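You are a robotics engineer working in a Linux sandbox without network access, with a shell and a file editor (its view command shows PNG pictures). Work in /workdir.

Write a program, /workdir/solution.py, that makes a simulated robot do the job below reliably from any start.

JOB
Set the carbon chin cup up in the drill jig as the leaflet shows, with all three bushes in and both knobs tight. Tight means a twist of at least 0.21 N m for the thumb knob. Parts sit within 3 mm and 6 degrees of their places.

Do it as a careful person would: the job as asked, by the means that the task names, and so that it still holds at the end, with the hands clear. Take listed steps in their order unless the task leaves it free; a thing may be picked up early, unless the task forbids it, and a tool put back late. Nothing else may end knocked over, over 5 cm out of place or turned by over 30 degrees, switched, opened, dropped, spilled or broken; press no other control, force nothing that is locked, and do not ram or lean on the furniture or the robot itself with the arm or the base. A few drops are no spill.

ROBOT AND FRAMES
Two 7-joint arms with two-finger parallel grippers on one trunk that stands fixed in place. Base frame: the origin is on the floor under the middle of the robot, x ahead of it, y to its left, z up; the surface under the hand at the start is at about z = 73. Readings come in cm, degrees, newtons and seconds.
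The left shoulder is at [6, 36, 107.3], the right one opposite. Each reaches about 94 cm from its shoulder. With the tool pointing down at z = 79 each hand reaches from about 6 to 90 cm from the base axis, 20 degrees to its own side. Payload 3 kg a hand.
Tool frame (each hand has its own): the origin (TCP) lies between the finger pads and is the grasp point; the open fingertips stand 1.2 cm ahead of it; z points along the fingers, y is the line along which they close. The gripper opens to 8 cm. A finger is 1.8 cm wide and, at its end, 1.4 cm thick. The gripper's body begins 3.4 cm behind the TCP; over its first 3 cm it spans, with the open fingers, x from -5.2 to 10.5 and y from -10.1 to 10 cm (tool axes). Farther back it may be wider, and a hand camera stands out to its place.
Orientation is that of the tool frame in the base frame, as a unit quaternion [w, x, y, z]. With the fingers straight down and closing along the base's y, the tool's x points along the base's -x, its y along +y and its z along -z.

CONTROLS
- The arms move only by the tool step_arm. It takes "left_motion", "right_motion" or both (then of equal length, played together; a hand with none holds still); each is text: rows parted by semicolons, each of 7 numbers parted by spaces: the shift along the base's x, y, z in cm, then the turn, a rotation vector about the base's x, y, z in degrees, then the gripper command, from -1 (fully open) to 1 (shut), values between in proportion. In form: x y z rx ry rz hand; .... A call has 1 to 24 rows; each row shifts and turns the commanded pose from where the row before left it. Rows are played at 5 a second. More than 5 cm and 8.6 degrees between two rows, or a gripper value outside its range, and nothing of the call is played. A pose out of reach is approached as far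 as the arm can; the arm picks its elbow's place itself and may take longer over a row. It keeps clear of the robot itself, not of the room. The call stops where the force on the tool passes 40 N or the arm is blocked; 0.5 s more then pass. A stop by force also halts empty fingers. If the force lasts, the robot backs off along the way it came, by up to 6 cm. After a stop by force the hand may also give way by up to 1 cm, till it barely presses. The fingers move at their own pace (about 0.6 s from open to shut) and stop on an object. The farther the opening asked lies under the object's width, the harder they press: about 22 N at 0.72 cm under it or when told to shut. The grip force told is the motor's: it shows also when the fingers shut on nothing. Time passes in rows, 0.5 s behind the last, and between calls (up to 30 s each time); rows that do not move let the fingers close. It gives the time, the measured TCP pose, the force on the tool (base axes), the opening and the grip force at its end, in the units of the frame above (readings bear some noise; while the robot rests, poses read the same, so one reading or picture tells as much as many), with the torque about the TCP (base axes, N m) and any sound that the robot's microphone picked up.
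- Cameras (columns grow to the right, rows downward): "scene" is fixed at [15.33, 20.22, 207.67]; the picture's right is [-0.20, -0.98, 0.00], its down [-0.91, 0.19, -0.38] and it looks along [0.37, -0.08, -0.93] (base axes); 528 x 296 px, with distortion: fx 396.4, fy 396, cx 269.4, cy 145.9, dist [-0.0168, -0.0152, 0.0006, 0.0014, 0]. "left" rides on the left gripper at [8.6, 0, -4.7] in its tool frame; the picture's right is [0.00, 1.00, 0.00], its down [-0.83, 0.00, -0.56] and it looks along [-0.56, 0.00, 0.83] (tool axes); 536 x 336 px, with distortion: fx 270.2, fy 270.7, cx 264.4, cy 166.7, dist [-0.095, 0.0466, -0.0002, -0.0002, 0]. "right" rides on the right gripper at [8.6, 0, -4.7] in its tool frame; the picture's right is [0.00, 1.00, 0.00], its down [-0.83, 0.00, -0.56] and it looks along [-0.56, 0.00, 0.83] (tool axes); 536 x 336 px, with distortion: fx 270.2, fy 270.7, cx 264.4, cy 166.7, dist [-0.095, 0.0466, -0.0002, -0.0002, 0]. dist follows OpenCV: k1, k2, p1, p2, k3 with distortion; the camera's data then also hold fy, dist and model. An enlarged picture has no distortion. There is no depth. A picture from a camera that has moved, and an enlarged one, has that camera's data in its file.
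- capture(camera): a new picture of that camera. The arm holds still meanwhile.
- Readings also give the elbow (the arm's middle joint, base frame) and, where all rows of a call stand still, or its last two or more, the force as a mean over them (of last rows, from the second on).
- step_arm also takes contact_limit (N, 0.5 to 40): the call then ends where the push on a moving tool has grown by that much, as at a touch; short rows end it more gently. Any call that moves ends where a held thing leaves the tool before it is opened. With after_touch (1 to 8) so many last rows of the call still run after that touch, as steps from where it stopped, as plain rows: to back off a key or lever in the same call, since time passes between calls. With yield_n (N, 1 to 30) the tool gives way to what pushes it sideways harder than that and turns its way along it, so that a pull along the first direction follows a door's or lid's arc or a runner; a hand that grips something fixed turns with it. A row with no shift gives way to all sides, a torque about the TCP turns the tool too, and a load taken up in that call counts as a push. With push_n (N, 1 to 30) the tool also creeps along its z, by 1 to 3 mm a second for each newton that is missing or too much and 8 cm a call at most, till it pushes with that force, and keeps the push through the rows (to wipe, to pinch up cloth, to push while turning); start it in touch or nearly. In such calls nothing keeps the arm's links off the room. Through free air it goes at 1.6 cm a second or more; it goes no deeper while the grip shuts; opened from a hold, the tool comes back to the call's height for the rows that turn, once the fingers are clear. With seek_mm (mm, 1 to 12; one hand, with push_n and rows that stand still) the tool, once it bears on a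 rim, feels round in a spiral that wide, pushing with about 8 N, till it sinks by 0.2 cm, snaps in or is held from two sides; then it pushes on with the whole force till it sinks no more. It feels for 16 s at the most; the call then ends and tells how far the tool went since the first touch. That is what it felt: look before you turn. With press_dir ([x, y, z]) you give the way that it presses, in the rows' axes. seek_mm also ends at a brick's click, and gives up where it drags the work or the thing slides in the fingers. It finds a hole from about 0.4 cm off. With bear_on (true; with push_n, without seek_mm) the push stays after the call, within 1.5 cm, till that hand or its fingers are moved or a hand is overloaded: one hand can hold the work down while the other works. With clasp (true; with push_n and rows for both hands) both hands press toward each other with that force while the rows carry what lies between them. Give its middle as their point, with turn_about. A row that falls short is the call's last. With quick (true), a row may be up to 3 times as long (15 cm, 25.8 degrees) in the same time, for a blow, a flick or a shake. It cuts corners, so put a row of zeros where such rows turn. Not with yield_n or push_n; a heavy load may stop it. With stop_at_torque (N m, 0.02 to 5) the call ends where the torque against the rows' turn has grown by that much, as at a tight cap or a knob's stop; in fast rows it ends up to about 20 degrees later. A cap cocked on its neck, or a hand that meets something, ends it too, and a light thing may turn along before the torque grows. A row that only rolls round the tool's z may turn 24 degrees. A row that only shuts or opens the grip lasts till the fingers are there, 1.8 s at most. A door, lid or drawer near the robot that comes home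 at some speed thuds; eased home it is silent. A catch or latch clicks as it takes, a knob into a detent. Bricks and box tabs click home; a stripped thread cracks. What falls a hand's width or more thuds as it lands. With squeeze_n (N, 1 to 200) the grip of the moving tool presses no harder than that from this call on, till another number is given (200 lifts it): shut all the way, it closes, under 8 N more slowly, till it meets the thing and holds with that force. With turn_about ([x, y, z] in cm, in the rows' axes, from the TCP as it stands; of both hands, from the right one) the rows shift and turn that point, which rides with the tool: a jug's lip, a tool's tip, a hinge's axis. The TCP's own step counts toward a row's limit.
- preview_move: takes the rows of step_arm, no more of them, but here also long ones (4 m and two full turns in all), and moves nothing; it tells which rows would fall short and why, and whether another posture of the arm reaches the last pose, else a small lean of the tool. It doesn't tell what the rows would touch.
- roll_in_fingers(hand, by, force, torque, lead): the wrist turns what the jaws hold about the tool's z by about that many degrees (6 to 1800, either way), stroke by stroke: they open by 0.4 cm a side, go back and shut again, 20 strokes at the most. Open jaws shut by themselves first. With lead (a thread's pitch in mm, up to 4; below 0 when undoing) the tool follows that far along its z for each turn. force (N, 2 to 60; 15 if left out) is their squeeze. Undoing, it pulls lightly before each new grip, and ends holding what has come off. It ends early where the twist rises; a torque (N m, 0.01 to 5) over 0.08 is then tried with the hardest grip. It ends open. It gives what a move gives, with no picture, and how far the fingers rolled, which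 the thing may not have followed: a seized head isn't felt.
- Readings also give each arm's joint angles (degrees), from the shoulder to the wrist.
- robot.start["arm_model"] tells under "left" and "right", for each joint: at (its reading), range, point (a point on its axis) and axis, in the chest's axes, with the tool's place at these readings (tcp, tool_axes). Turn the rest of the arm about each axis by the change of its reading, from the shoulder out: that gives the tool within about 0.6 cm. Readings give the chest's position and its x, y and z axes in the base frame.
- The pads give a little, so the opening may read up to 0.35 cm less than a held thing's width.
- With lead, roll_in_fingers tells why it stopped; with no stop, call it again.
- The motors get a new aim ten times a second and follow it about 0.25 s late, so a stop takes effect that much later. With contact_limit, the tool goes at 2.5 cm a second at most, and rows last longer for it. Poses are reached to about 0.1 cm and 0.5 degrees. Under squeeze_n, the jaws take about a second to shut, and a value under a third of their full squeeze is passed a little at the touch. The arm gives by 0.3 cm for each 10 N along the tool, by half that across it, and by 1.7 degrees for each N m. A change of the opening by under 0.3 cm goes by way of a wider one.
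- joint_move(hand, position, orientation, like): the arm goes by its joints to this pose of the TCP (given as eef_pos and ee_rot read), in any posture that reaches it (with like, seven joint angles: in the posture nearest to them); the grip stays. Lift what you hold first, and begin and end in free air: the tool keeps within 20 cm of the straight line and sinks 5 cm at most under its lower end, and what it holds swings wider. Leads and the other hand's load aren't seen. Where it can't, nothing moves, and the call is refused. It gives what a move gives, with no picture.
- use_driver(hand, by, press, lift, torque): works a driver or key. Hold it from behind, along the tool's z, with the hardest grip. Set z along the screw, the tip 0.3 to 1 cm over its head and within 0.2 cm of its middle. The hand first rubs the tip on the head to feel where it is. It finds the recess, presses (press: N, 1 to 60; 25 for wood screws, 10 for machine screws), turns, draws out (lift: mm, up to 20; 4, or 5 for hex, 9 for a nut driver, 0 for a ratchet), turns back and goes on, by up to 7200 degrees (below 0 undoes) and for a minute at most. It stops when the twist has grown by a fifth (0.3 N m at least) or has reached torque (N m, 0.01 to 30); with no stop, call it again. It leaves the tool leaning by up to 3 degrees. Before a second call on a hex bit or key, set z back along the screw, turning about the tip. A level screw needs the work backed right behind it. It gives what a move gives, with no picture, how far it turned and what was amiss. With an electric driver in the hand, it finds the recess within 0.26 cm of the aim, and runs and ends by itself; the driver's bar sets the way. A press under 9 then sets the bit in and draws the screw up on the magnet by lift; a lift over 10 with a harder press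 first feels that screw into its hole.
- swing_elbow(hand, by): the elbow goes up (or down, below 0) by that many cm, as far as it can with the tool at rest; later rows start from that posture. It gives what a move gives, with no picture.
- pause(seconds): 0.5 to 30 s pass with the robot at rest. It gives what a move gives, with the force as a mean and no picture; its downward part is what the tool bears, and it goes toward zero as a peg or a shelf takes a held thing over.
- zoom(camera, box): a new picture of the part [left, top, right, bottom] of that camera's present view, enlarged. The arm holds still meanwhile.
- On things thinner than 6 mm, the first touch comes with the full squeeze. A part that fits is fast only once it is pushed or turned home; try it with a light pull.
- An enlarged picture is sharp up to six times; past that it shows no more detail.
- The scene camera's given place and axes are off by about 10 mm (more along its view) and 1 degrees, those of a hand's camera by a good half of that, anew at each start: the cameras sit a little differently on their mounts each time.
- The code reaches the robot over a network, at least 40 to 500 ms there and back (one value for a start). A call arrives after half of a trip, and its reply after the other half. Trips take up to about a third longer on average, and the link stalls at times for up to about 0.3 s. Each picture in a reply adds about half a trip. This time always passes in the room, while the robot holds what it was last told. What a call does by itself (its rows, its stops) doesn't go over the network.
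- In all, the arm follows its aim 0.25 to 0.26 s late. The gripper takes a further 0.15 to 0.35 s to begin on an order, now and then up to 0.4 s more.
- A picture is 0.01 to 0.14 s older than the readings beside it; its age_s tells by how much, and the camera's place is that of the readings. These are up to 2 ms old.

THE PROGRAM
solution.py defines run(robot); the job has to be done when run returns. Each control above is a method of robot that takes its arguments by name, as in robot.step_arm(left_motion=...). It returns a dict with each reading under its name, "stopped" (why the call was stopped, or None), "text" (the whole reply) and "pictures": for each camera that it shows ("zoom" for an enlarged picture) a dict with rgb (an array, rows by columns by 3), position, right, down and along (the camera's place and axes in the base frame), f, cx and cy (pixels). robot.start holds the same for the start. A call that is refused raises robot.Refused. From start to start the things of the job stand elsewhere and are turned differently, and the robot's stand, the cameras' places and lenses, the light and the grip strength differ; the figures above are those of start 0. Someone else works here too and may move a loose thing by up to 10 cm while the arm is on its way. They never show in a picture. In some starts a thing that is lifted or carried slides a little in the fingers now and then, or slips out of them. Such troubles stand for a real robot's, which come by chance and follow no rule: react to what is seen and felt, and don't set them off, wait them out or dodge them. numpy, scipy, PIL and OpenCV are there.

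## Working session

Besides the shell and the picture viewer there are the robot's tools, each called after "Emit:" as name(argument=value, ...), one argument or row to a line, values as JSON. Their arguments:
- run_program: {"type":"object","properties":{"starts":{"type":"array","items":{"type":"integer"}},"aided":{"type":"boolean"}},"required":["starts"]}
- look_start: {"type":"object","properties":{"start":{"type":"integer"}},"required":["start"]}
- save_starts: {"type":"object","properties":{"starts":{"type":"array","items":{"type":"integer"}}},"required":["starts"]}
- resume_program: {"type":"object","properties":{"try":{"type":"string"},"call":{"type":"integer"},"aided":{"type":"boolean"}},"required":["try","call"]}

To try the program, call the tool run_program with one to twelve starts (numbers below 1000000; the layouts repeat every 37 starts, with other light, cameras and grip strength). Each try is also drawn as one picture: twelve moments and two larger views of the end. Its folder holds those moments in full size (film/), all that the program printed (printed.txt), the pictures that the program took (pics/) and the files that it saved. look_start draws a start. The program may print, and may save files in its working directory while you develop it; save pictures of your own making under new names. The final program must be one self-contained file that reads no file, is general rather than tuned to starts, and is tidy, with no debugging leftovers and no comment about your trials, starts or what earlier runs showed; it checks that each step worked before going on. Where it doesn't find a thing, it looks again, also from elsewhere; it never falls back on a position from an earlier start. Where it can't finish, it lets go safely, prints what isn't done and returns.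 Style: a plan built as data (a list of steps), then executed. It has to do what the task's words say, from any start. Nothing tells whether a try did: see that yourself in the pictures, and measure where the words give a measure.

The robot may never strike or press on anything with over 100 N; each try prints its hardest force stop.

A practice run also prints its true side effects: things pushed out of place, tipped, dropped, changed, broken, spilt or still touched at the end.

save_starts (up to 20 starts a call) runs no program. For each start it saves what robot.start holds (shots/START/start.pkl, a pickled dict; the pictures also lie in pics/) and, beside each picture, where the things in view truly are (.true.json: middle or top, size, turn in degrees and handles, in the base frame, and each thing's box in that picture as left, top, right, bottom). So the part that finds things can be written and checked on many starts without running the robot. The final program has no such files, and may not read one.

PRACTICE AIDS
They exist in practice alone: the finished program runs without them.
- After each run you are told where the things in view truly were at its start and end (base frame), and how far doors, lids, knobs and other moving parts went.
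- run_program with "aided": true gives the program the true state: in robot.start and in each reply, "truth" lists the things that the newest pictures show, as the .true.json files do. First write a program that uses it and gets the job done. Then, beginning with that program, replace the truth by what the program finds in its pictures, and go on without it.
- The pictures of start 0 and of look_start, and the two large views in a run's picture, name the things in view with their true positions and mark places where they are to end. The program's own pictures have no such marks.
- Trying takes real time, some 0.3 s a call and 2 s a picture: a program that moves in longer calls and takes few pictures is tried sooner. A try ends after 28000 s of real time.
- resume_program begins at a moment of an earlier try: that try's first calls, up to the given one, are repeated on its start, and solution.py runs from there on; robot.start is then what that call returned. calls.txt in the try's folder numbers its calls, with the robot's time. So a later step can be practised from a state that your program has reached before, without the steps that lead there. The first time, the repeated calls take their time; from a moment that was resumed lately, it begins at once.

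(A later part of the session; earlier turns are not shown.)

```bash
        bench.false_alarms.append(part.middle)
        look_around(rig, part.middle)
        raise Setback(f"the {kind.name} is not where it was seen")
    bench.parts.append(found[0])
    return found[0], views


def station_watcher(rig, hand, kind, pose):
    """Bring the other hand's camera to where it sees a part that this hand holds; returns the hands that see it."""
    watcher, middle = rig.other(hand), apply(pose, kind.shape.middle)
    blockers = [(solid, hand.pose) for solid in gripper_solids(hand.opening)]
    tools = [tool for _, _, tool in viewpoints(rig, watcher, kind.shape, pose, 35, (66, 54), blockers)
             if (tool[1, 3] - middle[1]) * watcher.sign > 14]
    for tool in tools[:4]:
        if watcher.reaches(tool):
            watcher.travel(tool)
            return [hand, watcher]
    return [hand]


def measure_load(rig, hand, lookers):
    """Measure how the part sits in the fingers; returns it where it is now."""
    kind, shape = hand.load.kind, hand.load.kind.shape
    views = [looker.photo(apply(hand.pose, hand.load.middle), shape.radius) for looker in lookers]
    tool, others = hand.pose, rig.bench.bodies_near(hand.pose[:3, 3], 20)
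    slid = [tool @ turn(tilt * Y) @ hand.load.pose for tilt in range(-30, 31, 3 if shape.long else 6)]
    swept = best_sweeps(shape, slid, views, lattice(tool[:3, 0], tool[:3, 2], 1.5, 0.2), 0.2, others)
    fits = [fit(shape, pose, views, 0.35, others, trust=(0.5, 0.1, 0.5, 0.7, 6, 2 if shape.long else 12))
            for pose in (tool @ hand.load.pose, swept[0][1], swept[1][1])]
    pose, score = max(fits, key=lambda pair: pair[1] + 0.02 * (pair is fits[0]))
    if score > LIKELY:
        hand.load = Part(kind, invert(tool) @ pose, score)
    return Part(kind, tool @ hand.load.pose, score)


# ---------------------------------------------------------------------------
# Handling
# ---------------------------------------------------------------------------

def pick_up(rig, part, views, move):
    """Check a part once more from right over it, grip it and lift it."""
    bench, kind, hand = rig.bench, part.kind, move.hand
    hand.travel(backed_off(move.pick, 6))
    last = hand.photo(part.middle, kind.shape.radius)
    now = bench.judge(kind, part.pose, views + [last], part)
    others = bench.bodies_near(part.middle, 20, part)
    if now.score < SURE or share([Match(kind.shape, now.pose, last, 0.25, others)]) < LIKELY:
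        raise Setback(f"the {kind.name} has moved")
    tool = shift(now.middle - part.middle) @ move.pick
    part.pose = now.pose
    hand.set_opening(kind.width + PLAY)
    near = backed_off(tool, kind.shape.size[2] - kind.grip_height + 1.4)
    touched = hand.feel_to(near, 6, 0.5)
    if not touched:
        hand.settle(near)
        touched = hand.feel_to(tool, 6, 0.3)
    if touched and length(hand.pose[:3, 3] - tool[:3, 3]) > 0.3:
        raise Setback(f"the fingers met something on their way to the {kind.name}")
    hand.settle(tool) if not touched else None
    hand.set_opening(0)
    if abs(hand.opening - kind.width) > 0.5:
        raise Setback(f"the fingers missed the {kind.name}")
    bench.parts.remove(part)
    frames = [frame for _, frame in alike(kind, part.pose) if abs(frame[:3, 2] @ move.pick[:3, 1]) < 0.2]
    wanted = invert(move.place) @ move.target
    in_tool = min((invert(hand.pose) @ frame for frame in frames),
                  key=lambda pose: angle(pose[:3, 1], Y) + angle(pose[:3, 2], wanted[:3, 2]))
    in_tool = placed(turn(swing(in_tool[:3, 1], Y)) @ in_tool, kind.grip_height * Z,
                     apply(in_tool, kind.grip_height * Z) * (1, 0, 1))
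    hand.load = Part(kind, in_tool, part.score)
    hand.play(hand.line(hand.pose, raised(hand.pose, 3), 1))


def placing_pose(hand, move):
    """The tool pose nearest to the planned one that brings the load, as it sits now, to the move's target."""
    shape, pose = hand.load.kind.shape, move.place @ hand.load.pose
    change = turn(swing(pose[:3, 2], move.target[:3, 2]))
    if shape.long:
        along = (change @ pose)[:3, 0]
        change = turn(swing(along, move.target[:3, 0] * np.sign(along @ move.target[:3, 0]))) @ change
    return placed(change @ move.place, hand.load.middle, apply(move.target, shape.middle))


def let_go(hand):
    """Open the fingers a little and draw them away upward."""
    hand.load = None
    hand.set_opening(max(hand.opening, hand.asked_opening) + 0.8 * PLAY)
    hand.play(hand.line(hand.pose, backed_off(hand.pose, 2.5), 0.6) + hand.line(
        backed_off(hand.pose, 2.5), backed_off(hand.pose, 6.5), 2))
    hand.set_opening(8)


def put_down(rig, move, depth, force):
    """Carry the load over its target, lower it through the depth of its fit, and let go; returns it as it lies."""
    bench, hand, kind = rig.bench, move.hand, move.hand.load.kind
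    hand.travel(raised(move.place, depth + 3))
    lookers = station_watcher(rig, hand, kind, hand.pose @ hand.load.pose)
    for attempt in range(4):
        measure_load(rig, hand, lookers)
        tool = placing_pose(hand, move)
        if Obstacles(bench).clearance(tool, gripper_boxes(hand.opening)) < 0.02 and attempt == 0:
            tool = tool
        hand.feel_to(raised(tool, depth + 0.4), force, 0.4)
        hand.settle(raised(tool, depth + 0.4))
        touched = hand.feel_to(raised(tool, -0.1), force, 0.15)
        if touched and hand.pose[2, 3] > tool[2, 3] + 0.3 and depth:
            hand.play([hand.pose] * 2, push_n=8, seek_mm=3, press_dir=[0, 0, -1])
            hand.feel_to(raised(hand.pose, min(0, tool[2, 3] - 0.1 - hand.pose[2, 3])), force, 0.15)
        distance, degrees = measure_load(rig, hand, lookers).miss(move.target)
        if distance < 0.35 and degrees < 6 or not depth:
            break
        hand.play(hand.line(hand.pose, raised(hand.pose, tool[2, 3] + depth + 2 - hand.pose[2, 3]), 0.5))
    else:
        raise Setback(f"the {kind.name} does not go in")
    pose = hand.pose @ hand.load.pose
    let_go(hand)
    views = [looker.photo(apply(pose, kind.shape.middle), kind.shape.radius) for looker in lookers]
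    part = max((bench.judge(kind, start, views) for start in (pose, move.target)), key=lambda part: part.score)
    bench.parts.append(part)
    return part


def recover(rig, setback):
    """After a setback: set down what a hand still holds, free the hands, and look for what has slipped."""
    for hand in rig.hands:
        if hand.load and not isinstance(setback, Slip):
            try:
                set_aside(rig, hand)
            except Slip as slip:
                setback = slip
        lost, place = hand.load, hand.pose[:3, 3]
        if hand.asked_opening < 8:
            let_go(hand)
        if lost:
            look_around(rig, place)


def set_aside(rig, hand):
    """Set the load down on a free place of the board, turned as it hangs."""
    kind, obstacles = hand.load.kind, Obstacles(rig.bench)
    rig.other(hand).park()
    pose = hand.pose @ hand.load.pose
    axis = Z if pose[2, 2] > 0.7 or kind.shape.long else unit(pose[:3, 2] * (1, 1, 0))
    stance = invert(rig.bench.jig) @ turn(swing(pose[:3, 2], axis)) @ pose
    for site in free_sites(rig.bench, kind, obstacles, [turn(yaw * Z) @ stance for yaw in (0, 45, -45, 90)], 12):
        tool = site.pose @ invert(hand.load.pose)
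        if hand.strain(tool) < np.inf and obstacles.clearance(tool, site.boxes) > 0.1:
            put_down(rig, Move(0, hand, hand.pose, tool, site.pose), 0, 4)
            return
    hand.feel_to(raised(hand.pose, -15), 4, 0.4)


def loose_part(rig, kind, target):
    """The loose part of a kind that is to go to a target; it is looked for if none is known."""
    for crosswise in (False, True):
        if not rig.bench.loose(kind):
            survey(rig, crosswise)
    if not rig.bench.loose(kind):
        raise Setback(f"no loose {kind.name} is to be seen")
    return min(rig.bench.loose(kind), key=lambda part: (part.score < SURE, length(part.middle - target[:3, 3])))


def seat(rig, step):
    """Bring a part into its place in the jig, by way of the board if it has to be turned over or handed on."""
    kind, target = step.kind, rig.bench.jig @ shift(step.place)
    for _ in range(4):
        part = loose_part(rig, kind, target)
        first = next(next_moves(rig, part, target), None)
        hands = [first.hand, rig.other(first.hand)] if first else nearest_hands(rig, part.middle)
        part, views = inspect(rig, part, hands)
        for move in next_moves(rig, part, target):
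            rig.other(move.hand).park()
            if move.hand.reaches(backed_off(move.pick, 6), move.pick, raised(move.pick, 10),
                                 raised(move.place, 8), move.place):
                break
        else:
            raise Setback(f"there is no way to grip the {kind.name}")
        pick_up(rig, part, views, move)
        if move.target is target:
            part = put_down(rig, move, step.depth, step.force)
            distance, degrees = part.miss(target)
            if part.score < LIKELY or distance > 0.28 or degrees > 5:
                raise Setback(f"the {kind.name} does not sit in its place")
            part.seated = True
            return
        put_down(rig, move, 0, 3)
    raise Setback(f"the {kind.name} has not reached the jig")


def tighten(rig, step):
    """Run a knob down its stud, and tighten it."""
    bench, home = rig.bench, rig.bench.jig @ shift(step.place)
    knob = min((part for part in bench.parts if part.kind is KNOB and part.seated), key=lambda part: part.miss(home)[0])
    grip = apply(home, (KNOB.grip_height + 0.5) * Z) + (knob.pose[2, 3] - home[2, 3]) * Z
    yaws = [bearing(knob.pose[:3, 0]) + 36 * k for k in range(10)]
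    hand, tool = min(((hand, tool_at(grip, yaw)) for hand in rig.hands for yaw in yaws),
                     key=lambda pair: pair[0].strain(pair[1]) + abs(pair[0].posture(pair[1])[3] + 45) / 90)
    rig.other(hand).park()
    hand.travel(raised(tool, 4))
    hand.set_opening(KNOB.width + PLAY)
    hand.settle(raised(tool, 2))
    if hand.feel_to(tool, 5):
        raise Setback("the fingers met something on their way to the knob")
    hand.settle(tool)
    for _ in range(4):
        reply = rig.call("roll_in_fingers", hand=hand.side, by=1440, lead=PITCH, torque=TORQUE)
        print(reply["text"].split("\n")[0:3], reply["stopped"])
        if reply["fingers rolled"] < 1400:
            break
    let_go(hand)


E
cat > src/80_plan.py <<'E'
# ---------------------------------------------------------------------------
# The job
# ---------------------------------------------------------------------------

PITCH, TORQUE = 1.25, 0.3


@dataclass(frozen=True)
class Step:
    """place is where the part's underside goes in the jig's frame, depth how far the fit guides it there."""
    name: str
    action: object
    kind: Kind
    place: tuple
    depth: float = 0.0
    force: float = 6.0


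PLAN = [
    Step("left dowel pin into the base", seat, PIN, (PIN_X, 0, 0.7), 1.4),
    Step("right dowel pin into the base", seat, PIN, (-PIN_X, 0, 0.7), 1.4),
    Step("form over the pins", seat, FORM, (0, 0, BASE_TOP), 2.2),
    Step("chin cup on the form", seat, CUP, (0, 0, BASE_TOP + 1.6), 2.7),
    Step("template on the posts", seat, TEMPLATE, (0, 0, SHOULDER_TOP), 2.5),
    Step("left red bush into the template", seat, RED_BUSH, (BUSH_X, 0, SHOULDER_TOP), 1.2),
    Step("yellow bush into the template", seat, YELLOW_BUSH, (0, 0, SHOULDER_TOP), 1.2),
    Step("right red bush into the template", seat, RED_BUSH, (-BUSH_X, 0, SHOULDER_TOP), 1.2),
    Step("left knob on its stud", seat, KNOB, (POST_X, 0, 8.9), 0.6, 3),
    Step("left knob tight", tighten, KNOB, (POST_X, 0, 8.2)),
    Step("right knob on its stud", seat, KNOB, (-POST_X, 0, 8.9), 0.6, 3),
    Step("right knob tight", tighten, KNOB, (-POST_X, 0, 8.2)),
]


def persist(rig, name, action, tries):
    """Try an action until it works; returns whether it did."""
    for _ in range(tries):
        try:
            action()
            print(f"done: {name}")
            return True
        except Setback as setback:
            print(f"{name}: {setback}")
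            try:
                recover(rig, setback)
            except Setback as further:
                print(f"{name}: {further}")
    return False


def run(robot):
    rig, left = Rig(robot), list(PLAN)
    if persist(rig, "finding the jig", lambda: get_bearings(rig), 3):
        while left and persist(rig, left[0].name, lambda: left[0].action(rig, left[0]), 6):
            left.pop(0)
    for hand in rig.hands:
        persist(rig, f"{hand.side} hand clear", hand.park, 2)
    if left:
        print("not done: " + "; ".join(step.name for step in left))
E
python3 - <<'E'
k=open('/workdir/src/20_kit.py').read()
k=k.replace("TABLE_TOP, BASE_TOP,","TABLE_HEIGHT = 73.0\nTABLE_TOP, BASE_TOP,",1).replace("KINDS = (","END_OVER_END = shift(0, 0, PIN.shape.size[2]) @ turn(180 * Y)\nKINDS = (")
k=k.replace("LENS = shift(8.6, 0, -4.7) @ turn(-34.25 * Y) @ turn(90 * Z)","PICTURE, FOCAL, LENS_TILT = np.array([536, 336]), 265, 34.25\nLENS = shift(8.6, 0, -4.7) @ turn(-LENS_TILT * Y) @ turn(90 * Z)")
open('/workdir/src/20_kit.py','w').write(k)
g=open('/workdir/src/10_geometry.py').read()
g=g.replace("import cached_property","import cache, cached_property")
open('/workdir/src/10_geometry.py','w').write(g)
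t=open('/workdir/dev/t_find.py').read()
t=t.replace("f,n=b.find(k,V);","f=b.search(k,b.seeds(k,V),V); b.parts+=f[:k.count]; n=0;").replace("p.tilt","angle(p.pose[:3,2],Z)")
open('/workdir/dev/t_find.py','w').write(t)
t=open('/workdir/dev/t_close.py').read()
t=t.replace("p.tilt","angle(p.pose[:3,2],Z)").replace("seeds_at","seeds_under")
open('/workdir/dev/t_close.py','w').write(t)
E
dev/build.sh; cat > dev/t_base.py <<'E'
import sys,time; sys.path.insert(0,'/workdir/dev')
from show import *; import core; from core import *
np.set_printoptions(precision=2,suppress=True,linewidth=200)
for s in STARTS:
    D=load(s); m={'left':np.eye(4),'right':np.eye(4)}; t=time.time()
    v=mkview(core,D['data'][0],m); j=find_base(v)
    print(s,None if j is None else (j[:3,3]-D['truth']['drill jig base'][0]['centre']+[0,0,4.7],round(bearing(j[:3,0]),1)),'%.1fs'%(time.time()-t))
class R: start=D['start']
rig=Rig(R)
for h in rig.hands: print(h.side,np.array(h.posture(h.pose)),h.read('joint angles'))
p=D['start']['pictures']['left']; print((rig.hands[0].pose@LENS).round(2),p['position'],p['right'],p['down'],p['along'])
E
export OMP_NUM_THREADS=1 OPENBLAS_NUM_THREADS=1; python3 dev/t_base.py & python3 dev/t_close.py 2,3,4,8,14,15,18 >/tmp/o1; wait; cat /tmp/o1
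```

```text
2 (array([-0.17, -0.68, -1.7 ]), np.float64(90.3)) 2.0s
3 (array([ 0.29, -0.32, -0.46]), np.float64(89.8)) 1.8s
4 (array([ 0.13, -0.29, -0.52]), np.float64(90.2)) 1.7s
7 (array([ 0.59, -0.16, -0.14]), np.float64(90.1)) 1.7s
8 (array([-0.51, -0.11,  0.09]), np.float64(90.0)) 2.1s
9 (array([-0.11,  0.19, -0.21]), np.float64(90.1)) 1.6s
11 (array([-0.98, -0.25,  0.14]), np.float64(90.0)) 1.9s
13 (array([ 0.19,  0.43, -0.06]), np.float64(89.6)) 1.8s
14 (array([ 0.37,  0.6 , -1.03]), np.float64(90.2)) 1.7s
15 (array([-0.47,  0.41, -0.98]), np.float64(90.0)) 2.3s
17 (array([-0.6 , -0.34, -0.3 ]), np.float64(90.0)) 1.6s
18 (array([-0.5 , -0.19, -0.09]), np.float64(89.9)) 1.5s
left [40.93  0.   57.12 -1.24] [ -2.4 -15.2   1.1 138.1   0.3  57.1  -1.5]
right [46.41  0.   52.68 36.73] [ 32.2   0.4   4.5 127.    0.   52.6  36.8]
[[ -0.     0.83   0.56  42.6 ]
 [  1.     0.     0.    36.98]
 [ -0.     0.56  -0.83 109.99]
 [  0.     0.     0.     1.  ]] [ 42.66  36.99 109.97] [ 0.  1. -0.] [ 0.83 -0.    0.56] [ 0.56 -0.   -0.83]
4 carbon chin cup [ 0.11  0.02 -0.06] tilt 11:15 score 0.62
8 carbon chin cup [-0.08 -0.01 -0.01] tilt 25:18 score 0.67
14 carbon chin cup [-0.09 -0.09 -0.05] tilt 21:16 score 0.64
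18 carbon chin cup [-0.08 -0.06 -0.  ] tilt 5:0 score 0.61
green form mean [0.07 0.22 0.83 0.86] min score 0.79
carbon chin cup mean [0.1  2.96 0.62 0.45] min score 0.52
dowel pin mean [0.08 0.12 0.72 0.65] min score 0.66
thumb knob mean [0.08 0.15 0.75 1.01] min score 0.68
yellow drill bush mean [0.11 0.14 0.76 0.82] min score 0.69
red drill bush mean [0.09 0.12 0.79 0.82] min score 0.74
drill template mean [0.06 0.19 0.81 0.52] min score 0.74
```

```bash
cd /workdir; ls -la . src dev; cat dev/build.sh; wc -l src/*.py
```

```text
.:
total 40
drwxr-xr-x  8 agent agent 4096 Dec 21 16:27 .
drwxr-xr-x 22 root  root  4096 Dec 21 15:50 ..
drwxr-xr-x  2 agent agent 4096 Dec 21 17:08 dev
drwxr-xr-x  2 agent agent 4096 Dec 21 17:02 pics
drwxr-xr-x 22 agent agent 4096 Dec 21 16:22 runs
drwxr-xr-x 22 agent agent 4096 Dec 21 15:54 shots
-rw-r--r--  1 agent agent 7442 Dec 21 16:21 solution.py
drwxr-xr-x  2 agent agent 4096 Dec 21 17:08 src
drwxr-xr-x  3 agent agent 4096 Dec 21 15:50 start0

dev:
total 172
drwxr-xr-x 2 agent agent  4096 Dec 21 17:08 .
drwxr-xr-x 8 agent agent  4096 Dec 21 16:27 ..
-rwxr-xr-x 1 agent agent    52 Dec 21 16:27 build.sh
-rw-r--r-- 1 agent agent  6037 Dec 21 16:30 cal.pkl
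-rw-r--r-- 1 agent agent 73041 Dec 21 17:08 core.py
-rw-r--r-- 1 agent agent  1564 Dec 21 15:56 e1.py
-rw-r--r-- 1 agent agent  1461 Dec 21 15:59 e2.py
-rw-r--r-- 1 agent agent  1186 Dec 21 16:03 e3.py
-rw-r--r-- 1 agent agent  1630 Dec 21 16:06 e4.py
-rw-r--r-- 1 agent agent  2423 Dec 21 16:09 e5.py
-rw-r--r-- 1 agent agent  3833 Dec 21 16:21 e6.py
-rw-r--r-- 1 agent agent  3609 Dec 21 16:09 mini.py
-rw-r--r-- 1 agent agent   642 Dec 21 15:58 sheet.py
-rw-r--r-- 1 agent agent  2669 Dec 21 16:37 show.py
-rw-r--r-- 1 agent agent   691 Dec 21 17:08 t_base.py
-rw-r--r-- 1 agent agent   929 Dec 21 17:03 t_c2.py
-rw-r--r-- 1 agent agent   806 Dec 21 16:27 t_cal.py
-rw-r--r-- 1 agent agent   949 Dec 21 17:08 t_close.py
-rw-r--r-- 1 agent agent  2357 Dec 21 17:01 t_dims.py
-rw-r--r-- 1 agent agent  1273 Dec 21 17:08 t_find.py
-rw-r--r-- 1 agent agent   750 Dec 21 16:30 t_fit.py
-rw-r--r-- 1 agent agent  1181 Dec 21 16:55 t_seed.py
-rw-r--r-- 1 agent agent   266 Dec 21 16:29 v1.py
-rw-r--r-- 1 agent agent   382 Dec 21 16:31 v2.py
-rw-r--r-- 1 agent agent  1052 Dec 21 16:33 v3.py

src:
total 92
drwxr-xr-x 2 agent agent  4096 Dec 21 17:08 .
drwxr-xr-x 8 agent agent  4096 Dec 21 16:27 ..
-rw-r--r-- 1 agent agent  6256 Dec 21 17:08 10_geometry.py
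-rw-r--r-- 1 agent agent  3225 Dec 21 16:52 15_cues.py
-rw-r--r-- 1 agent agent  5166 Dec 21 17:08 20_kit.py
-rw-r--r-- 1 agent agent 11049 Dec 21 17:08 30_vision.py
-rw-r--r-- 1 agent agent 11846 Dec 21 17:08 40_bench.py
-rw-r--r-- 1 agent agent 11099 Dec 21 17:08 50_arms.py
-rw-r--r-- 1 agent agent  7321 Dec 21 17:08 60_planning.py
-rw-r--r-- 1 agent agent 14824 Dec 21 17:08 70_skills.py
-rw-r--r-- 1 agent agent  2255 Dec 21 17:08 80_plan.py
#!/bin/bash
cd /workdir; cat src/*.py > dev/core.py
  190 src/10_geometry.py
   88 src/15_cues.py
  116 src/20_kit.py
  219 src/30_vision.py
  224 src/40_bench.py
  228 src/50_arms.py
  145 src/60_planning.py
  310 src/70_skills.py
   59 src/80_plan.py
 1579 total
```

```bash
cd /workdir; cat src/10_geometry.py src/15_cues.py src/20_kit.py
```

```text
from dataclasses import dataclass
from functools import cache, cached_property

import cv2
import numpy as np
from scipy import ndimage
from scipy.spatial import ConvexHull
from scipy.spatial.transform import Rotation

# ---------------------------------------------------------------------------
# Geometry. Lengths are in cm, angles in degrees, poses are 4 x 4 matrices.
# ---------------------------------------------------------------------------

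X, Y, Z = np.eye(3)
ROUND = 24


def length(vector):
    return np.sqrt(np.einsum("...k,...k->...", vector, vector))


def unit(vector):
    return vector / np.maximum(length(vector), 1e-9)[..., None]


def shift(*offset):
    pose = np.eye(4)
    pose[:3, 3] = np.ravel(offset)
    return pose


def turn(vector):
    """The pose of a rotation vector."""
    pose = np.eye(4)
    pose[:3, :3] = cv2.Rodrigues(np.radians(np.asarray(vector, float)))[0]
    return pose


def turn_of(pose):
    return Rotation.from_matrix(pose[:3, :3]).as_rotvec(degrees=True)


def angle(first, second):
    return np.degrees(np.arccos(np.clip(unit(first) @ unit(second), -1, 1)))


def swing(start, end):
    """The shortest rotation vector that takes one direction to another."""
    axis = np.cross(start, end)
    if length(axis) < 1e-6:
        axis = np.cross(start, X if abs(start[0]) < 0.9 else Y)
    return unit(axis) * angle(start, end)


def bearing(vector):
    return np.degrees(np.arctan2(vector[1], vector[0]))


def heading(degrees):
    return turn(degrees * Z)[:3, 0]


def invert(pose):
    inverse = np.eye(4)
    inverse[:3, :3] = pose[:3, :3].T
    inverse[:3, 3] = -pose[:3, 3] @ pose[:3, :3]
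    return inverse


def apply(pose, points):
    return points @ pose[:3, :3].T + pose[:3, 3]


def placed(pose, local, point):
    """The pose, shifted so that its local point lies at the given point."""
    return shift(point - apply(pose, local)) @ pose


def nudged(pose, change):
    """The pose after a shift and a turn in its own axes."""
    return pose @ shift(change[:3]) @ turn(change[3:])


def change_of(pose):
    return np.append(pose[:3, 3], turn_of(pose))


def lattice(first, second, reach, step):
    """Offsets a step apart, within a reach, in the plane of two directions."""
    steps = np.mgrid[-int(reach / step):int(reach / step) + 1, -int(reach / step):int(reach / step) + 1]
    offsets = step * steps.reshape(2, -1).T @ np.array([first, second])
    return offsets[length(offsets) <= reach + step / 2]


def oval(half_x, half_y, z, x=0.0, sides=32):
    arc = np.linspace(0, 2 * np.pi, sides, endpoint=False)
    return np.stack([x + half_x * np.cos(arc), half_y * np.sin(arc), np.full(sides, z)], 1)


def circle(radius, z, x=0.0, sides=20):
    return oval(radius, radius, z, x, sides)


def rectangle(half_x, half_y, corner, z, x=0.0, y=0.0):
    quarters = [(1, 1), (-1, 1), (-1, -1), (1, -1)]
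    return np.array([[x + sx * (half_x - corner) + corner * np.cos(arc),
                      y + sy * (half_y - corner) + corner * np.sin(arc), z]
                     for k, (sx, sy) in enumerate(quarters)
                     for arc in (k + np.linspace(0, 1, 4)) * np.pi / 2])


def box(xs, ys, zs):
    return np.array([[x, y, z] for x in xs for y in ys for z in zs], float)


def along_loops(loops, spacing):
    """Evenly spaced points along closed loops, and the loops' directions there."""
    starts = np.vstack(loops)
    sides = np.vstack([part for loop in loops for part in (loop[1:], loop[:1])]) - starts
    lengths = length(sides) + 1e-9
    ends = np.cumsum(lengths)
    along = np.arange(spacing / 2, ends[-1], spacing)
    side = np.searchsorted(ends, along)
    ahead = sides[side] / lengths[side, None]
    return starts[side] + ahead * (lengths[side] - ends[side] + along)[:, None], ahead


class Body:
    """The bounds of a set of corners."""

    def __init__(self, corners):
        self.corners = corners
        self.size = np.ptp(corners, axis=0)
        self.middle = corners.min(0) + self.size / 2
        self.radius = length(corners - self.middle).max()


class Solid(Body):
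    """A convex body round some sets of points."""

    def __init__(self, *point_sets):
        super().__init__(np.vstack(point_sets))
        self.hull = ConvexHull(self.corners)
        planes = np.unique(self.hull.equations.round(4), axis=0).astype(np.float32)
        self.normals, self.offsets = planes[:, :3], planes[:, 3:]

    def beyond_faces(self, points):
        return self.normals @ points.reshape(-1, 3).T.astype(np.float32) + self.offsets

    def distance(self, points):
        """How far the points lie outside at the least; negative inside."""
        return self.beyond_faces(points).max(0)

    def hides(self, points, eye):
        """Which of the points the body hides from the eye."""
        start, end = self.beyond_faces(points) + 0.015, self.beyond_faces(eye)
        meets = start / (start - end + 1e-9)
        entry = (meets * (start > 0)).max(0)
        leave = np.where((start <= 0) & (end > 0), meets, 1).min(0)
        return (entry < leave) & ~((start > 0) & (end > 0)).any(0)

    @cached_property
    def skin(self):
        """Points all over the surface."""
        points, step = [self.corners], max(0.4, self.radius / 25)
        for a, b, c in self.corners[self.hull.simplices]:
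            count = int(length(np.array([b - a, c - b, a - c])).max() / step * 1.5) + 2
            u, v = np.meshgrid(*[np.linspace(0, 1, count)] * 2)
            inside = u + v <= 1.0001
            points.append(a + np.outer(u[inside], b - a) + np.outer(v[inside], c - a))
        points = np.vstack(points)
        return points[np.unique(np.round(points / step), axis=0, return_index=True)[1]]


class Shape(Body):
    """Convex solids with the rims that show on them.

    z is up from the underside, and the shape looks the same after each of so many spins round it.
    """

    def __init__(self, solids, rims=(), spins=2):
        super().__init__(np.vstack([solid.corners for solid in solids]))
        self.solids, self.rims, self.spins = solids, list(rims), spins
        self.long, self.round = spins == 2, spins == ROUND

    @cached_property
    def skin(self):
        return np.vstack([solid.skin for solid in self.solids])


# ---------------------------------------------------------------------------
# Cues: what gives a part away in a picture laid flat on a level grid
# ---------------------------------------------------------------------------

CELL = 0.25


def redness(rgb):
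    return (rgb[..., 0] - rgb[..., 1:].max(-1)) / (rgb.mean(-1) + 20)


def yellowness(rgb):
    return (rgb[..., :2].min(-1) - rgb[..., 2]) / (rgb.mean(-1) + 20)


def blueness(rgb):
    return (rgb[..., 2] - rgb[..., 0]) / (rgb.mean(-1) + 20)


def greyness(rgb):
    return 0.6 - np.ptp(rgb, axis=-1) / (rgb.mean(-1) + 20)


def lightness(rgb):
    return np.log(rgb.mean(-1) + 10)


def darkness(rgb):
    return -lightness(rgb)


def edge_field(rgb, blur):
    """The colour edges at a blur in pixels, in units of a clear edge's steepness.

    The two channels are the steepness times the cosine and the sine of twice
    the edge's direction, so that light-to-dark and dark-to-light read alike.
    """
    image = cv2.GaussianBlur(rgb.astype(np.float32), (0, 0), 0.8 * blur)
    dx, dy = (cv2.Sobel(image, -1, *order, scale=1 / 8) for order in ((1, 0), (0, 1)))
    field = np.dstack([(dx * dx - dy * dy) @ np.ones(3, np.float32), (dx * dy) @ np.full(3, 2, np.float32)])
    steepness = np.sqrt(length(field)) + 1e-6
    light = cv2.blur(image[..., 1], (15, 15))
    clear = 2 * np.percentile(steepness[::3, ::3], 40) + (0.02 * light + 0.5) / blur
    return field / (steepness * clear)[..., None]


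def doubled(normal):
    return np.stack([normal[:, 0] ** 2 - normal[:, 1] ** 2, 2 * normal[:, 0] * normal[:, 1]], 1)


class Blob:
    """A spot that is high in some colour measure."""

    def __init__(self, colour, radius, height):
        self.colour, self.radius, self.height = colour, radius, height

    def feature(self, flat):
        radius = self.radius / CELL
        smooth = cv2.GaussianBlur(self.colour(flat.astype(np.float32)), (0, 0), 0.75 * radius)
        xx, yy, xy = (cv2.Sobel(smooth, -1, *order, scale=radius ** 2 / 4) for order in ((2, 0), (0, 2), (1, 1)))
        bulge = np.sqrt(np.maximum(-(xx + yy) / 2 - 0.7 * np.hypot((xx - yy) / 2, xy), 0))
        return (bulge + cv2.dilate(bulge, np.ones((5, 5), np.uint8)))[..., None]

    def strength(self, feature):
        return feature[..., 0]


class Rims:
    """Level loops of edges, turned any way."""

    def __init__(self, loops):
        self.points, self.ahead = along_loops(loops, CELL)
        self.radius, self.height = length(self.points[:, :2]).max(), self.points[0, 2]

    def feature(self, flat):
        field = edge_field(flat, 1.2)
        return field / np.hypot(length(field), 1.5)[..., None]

    def strength(self, feature):
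        half, best = int(self.radius / CELL) + 1, 0
        for yaw in np.linspace(0, 180, int(2.8 * self.radius) + 4, endpoint=False):
            columns, rows, _ = np.round(apply(turn(yaw * Z), self.points) / CELL).astype(int).T + half
            kernel = np.zeros((2 * half + 1, 2 * half + 1, 2), np.float32)
            kernel[rows, columns] = -doubled(apply(turn(yaw * Z), self.ahead)) / len(rows)
            best = np.maximum(best, sum(cv2.filter2D(feature[..., k], -1, kernel[..., k]) for k in (0, 1)))
        return best


# ---------------------------------------------------------------------------
# The kit. The jig's frame lies under the middle of its base, on the kit board,
# with x along the base to the robot's left and y toward the robot.
# ---------------------------------------------------------------------------

TABLE_HEIGHT = 73.0
TABLE_TOP, BASE_TOP, SHOULDER_TOP, STUD_TOP = -1.0, 2.1, 7.0, 9.5
PIN_X, POST_X, BUSH_X = 6.4, 9.8, 2.7


def lathe(*profile, x=0.0):
    return Solid(*[circle(radius, z, x) for radius, z in profile])


def plate(half_x, half_y, corner, low, high, x=0.0, y=0.0):
    return Solid(*[rectangle(half_x, half_y, corner, z, x, y) for z in (low, high)])


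def dome(*profile):
    return Solid(*[oval(half_x, half_y, z) for half_x, half_y, z in profile])


def holes(radius, z, *places):
    return [circle(radius, z, x) for x in places]


def bush(bore):
    return Shape([lathe((0.56, 0), (0.68, 0.1), (0.68, 1.21)),
                  lathe((0.97, 1.21), (1.02, 1.35), (1.02, 2.32), (0.97, 2.42), (0.92, 2.5))],
                 [circle(0.97, 2.42), circle(bore + 0.11, 2.5), circle(0.97, 1.21), circle(bore, 0)], ROUND)


TABLE = plate(54, 28, 0.1, TABLE_TOP - 1, TABLE_TOP, y=-8.5)
BOARD = plate(38, 16, 0.1, TABLE_TOP, 0, y=-1.5)
RACKS = [plate(1.9, 4.9, 0.3, 0, 1.4, 19, 6.5), plate(8, 2, 0.3, 0, 1.4, -25, 8.5)]
BASE = Shape([plate(12, 5, 0.4, 0, BASE_TOP)]
             + [lathe((0.9, BASE_TOP), (0.9, SHOULDER_TOP), x=x) for x in (-POST_X, POST_X)]
             + [lathe((0.4, SHOULDER_TOP), (0.4, STUD_TOP - 0.1), (0.3, STUD_TOP), x=x) for x in (-POST_X, POST_X)],
             [rectangle(12, 5, 0.4, BASE_TOP)] + holes(0.9, SHOULDER_TOP, -POST_X, POST_X)
             + holes(0.66, BASE_TOP, -PIN_X, PIN_X))
LEAFLET = Shape([Solid(box((-21, 21), (0, -0.3), (0,)), box((-21, 21), (-18.5, -18.8), (26.5,)))])


@dataclass(frozen=True, eq=False)
class Kind:
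    """A kind of part.

    colour is high on its last solid, and its cues give it away from above.
    It is gripped across its width at the grip height.
    """
    name: str
    count: int
    shape: Shape
    colour: object
    cues: tuple
    tries: int
    width: float
    grip_height: float


FORM_RIMS = [rectangle(7.8, 2.7, 0.8, 1.6)] + holes(0.64, 1.6, -PIN_X, PIN_X)
TEMPLATE_RIMS = [rectangle(11.4, 1.9, 0.4, 1.2)] + holes(0.74, 1.2, -BUSH_X, 0, BUSH_X) + holes(0.48, 1.2, -POST_X, POST_X)

PIN = Kind("dowel pin", 2,
           Shape([lathe((0.44, 0), (0.6, 0.14), (0.6, 3.46), (0.44, 3.6))],
                 holes(0.6, 0.14, 0) + holes(0.6, 3.46, 0) + holes(0.44, 0, 0) + holes(0.44, 3.6, 0), ROUND),
           greyness, (Blob(darkness, 0.6, 1.0), Blob(lightness, 0.4, 3.5), Rims([rectangle(1.8, 0.65, 0.2, 0.6)])),
           45, 1.2, 2.9)
FORM = Kind("green form", 1,
            Shape([plate(7.8, 2.7, 0.8, 0, 1.6),
                   dome((4.0, 2.25, 1.6), (3.95, 2.23, 3.05), (3.25, 1.83, 3.7), (1.9, 1.1, 4.12), (0.5, 0.3, 4.3))],
                  FORM_RIMS),
            yellowness, (Rims(FORM_RIMS),), 6, 5.4, 1.2)
CUP = Kind("chin cup", 1,
           Shape([dome((4.55, 2.5, 0), (4.46, 2.5, 1.4), (4.15, 2.3, 2.0), (3.75, 1.85, 2.4), (2.45, 1.35, 2.75),
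                       (0.7, 0.4, 3.0))]),
           greyness, (Rims([oval(4.7, 2.7, 1.0)]),), 20, 5.0, 1.1)
TEMPLATE = Kind("drill template", 1, Shape([plate(11.4, 1.9, 0.4, 0, 1.2)], TEMPLATE_RIMS),
                greyness, (Rims(TEMPLATE_RIMS[1:]),), 6, 3.8, 0.7)
RED_BUSH = Kind("red bush", 2, bush(0.19), redness, (Blob(redness, 0.9, 1.4),), 12, 1.95, 1.9)
YELLOW_BUSH = Kind("yellow bush", 1, bush(0.3), yellowness, (Blob(yellowness, 0.9, 1.4),), 12, 1.95, 1.9)
KNOB = Kind("thumb knob", 2,
            Shape([lathe((0.9, 0), (0.9, 0.81)),
                   Solid(circle(1.56, 0.81), circle(1.76, 0.86, sides=10), circle(1.76, 2.02, sides=10), circle(1.52, 2.2))],
                  [circle(1.52, 2.2), circle(0.43, 2.2), circle(0.45, 0), circle(0.87, 0)], 10),
            greyness, (Blob(darkness, 1.3, 1.5),), 15, 3.2, 1.55)
END_OVER_END = shift(0, 0, PIN.shape.size[2]) @ turn(180 * Y)
KINDS = (FORM, RED_BUSH, YELLOW_BUSH, KNOB, TEMPLATE, CUP, PIN)


# ---------------------------------------------------------------------------
# The gripper, in its tool frame
# ---------------------------------------------------------------------------

DOWN = np.diag([-1.0, 1.0, -1.0, 1.0])
PICTURE, FOCAL, LENS_TILT = np.array([536, 336]), 265, 34.25
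LENS = shift(8.6, 0, -4.7) @ turn(-LENS_TILT * Y) @ turn(90 * Z)
BODY = [((-2.1, 2.1), (-10.1, 10.1), (-10, -3.4)),
        ((-5.3, -2), (-1.7, 1.7), (-8.5, -4.4)),
        ((7.3, 11.2), (-1.8, 1.8), (-8.7, -4.7)),
        ((2, 9), (-1.2, 1.2), (-11, -6.5)),
        ((-4.8, 4.8), (-4.8, 4.8), (-17, -10)),
        ((-7, 7), (-7, 7), (-30, -17))]


def finger_boxes(opening):
    half = opening / 2
    return [((-across, across), sorted((side * half, side * (half + thick))), along)
            for side in (-1, 1)
            for across, thick, along in ((0.92, 1.45, (-0.6, 1.2)), (1.05, 2.0, (-2, -0.6)), (1.05, 2.7, (-3.4, -2)))]


def gripper_solids(opening):
    return [Solid(box(*sides)) for sides in finger_boxes(opening) + BODY[:2]]
```

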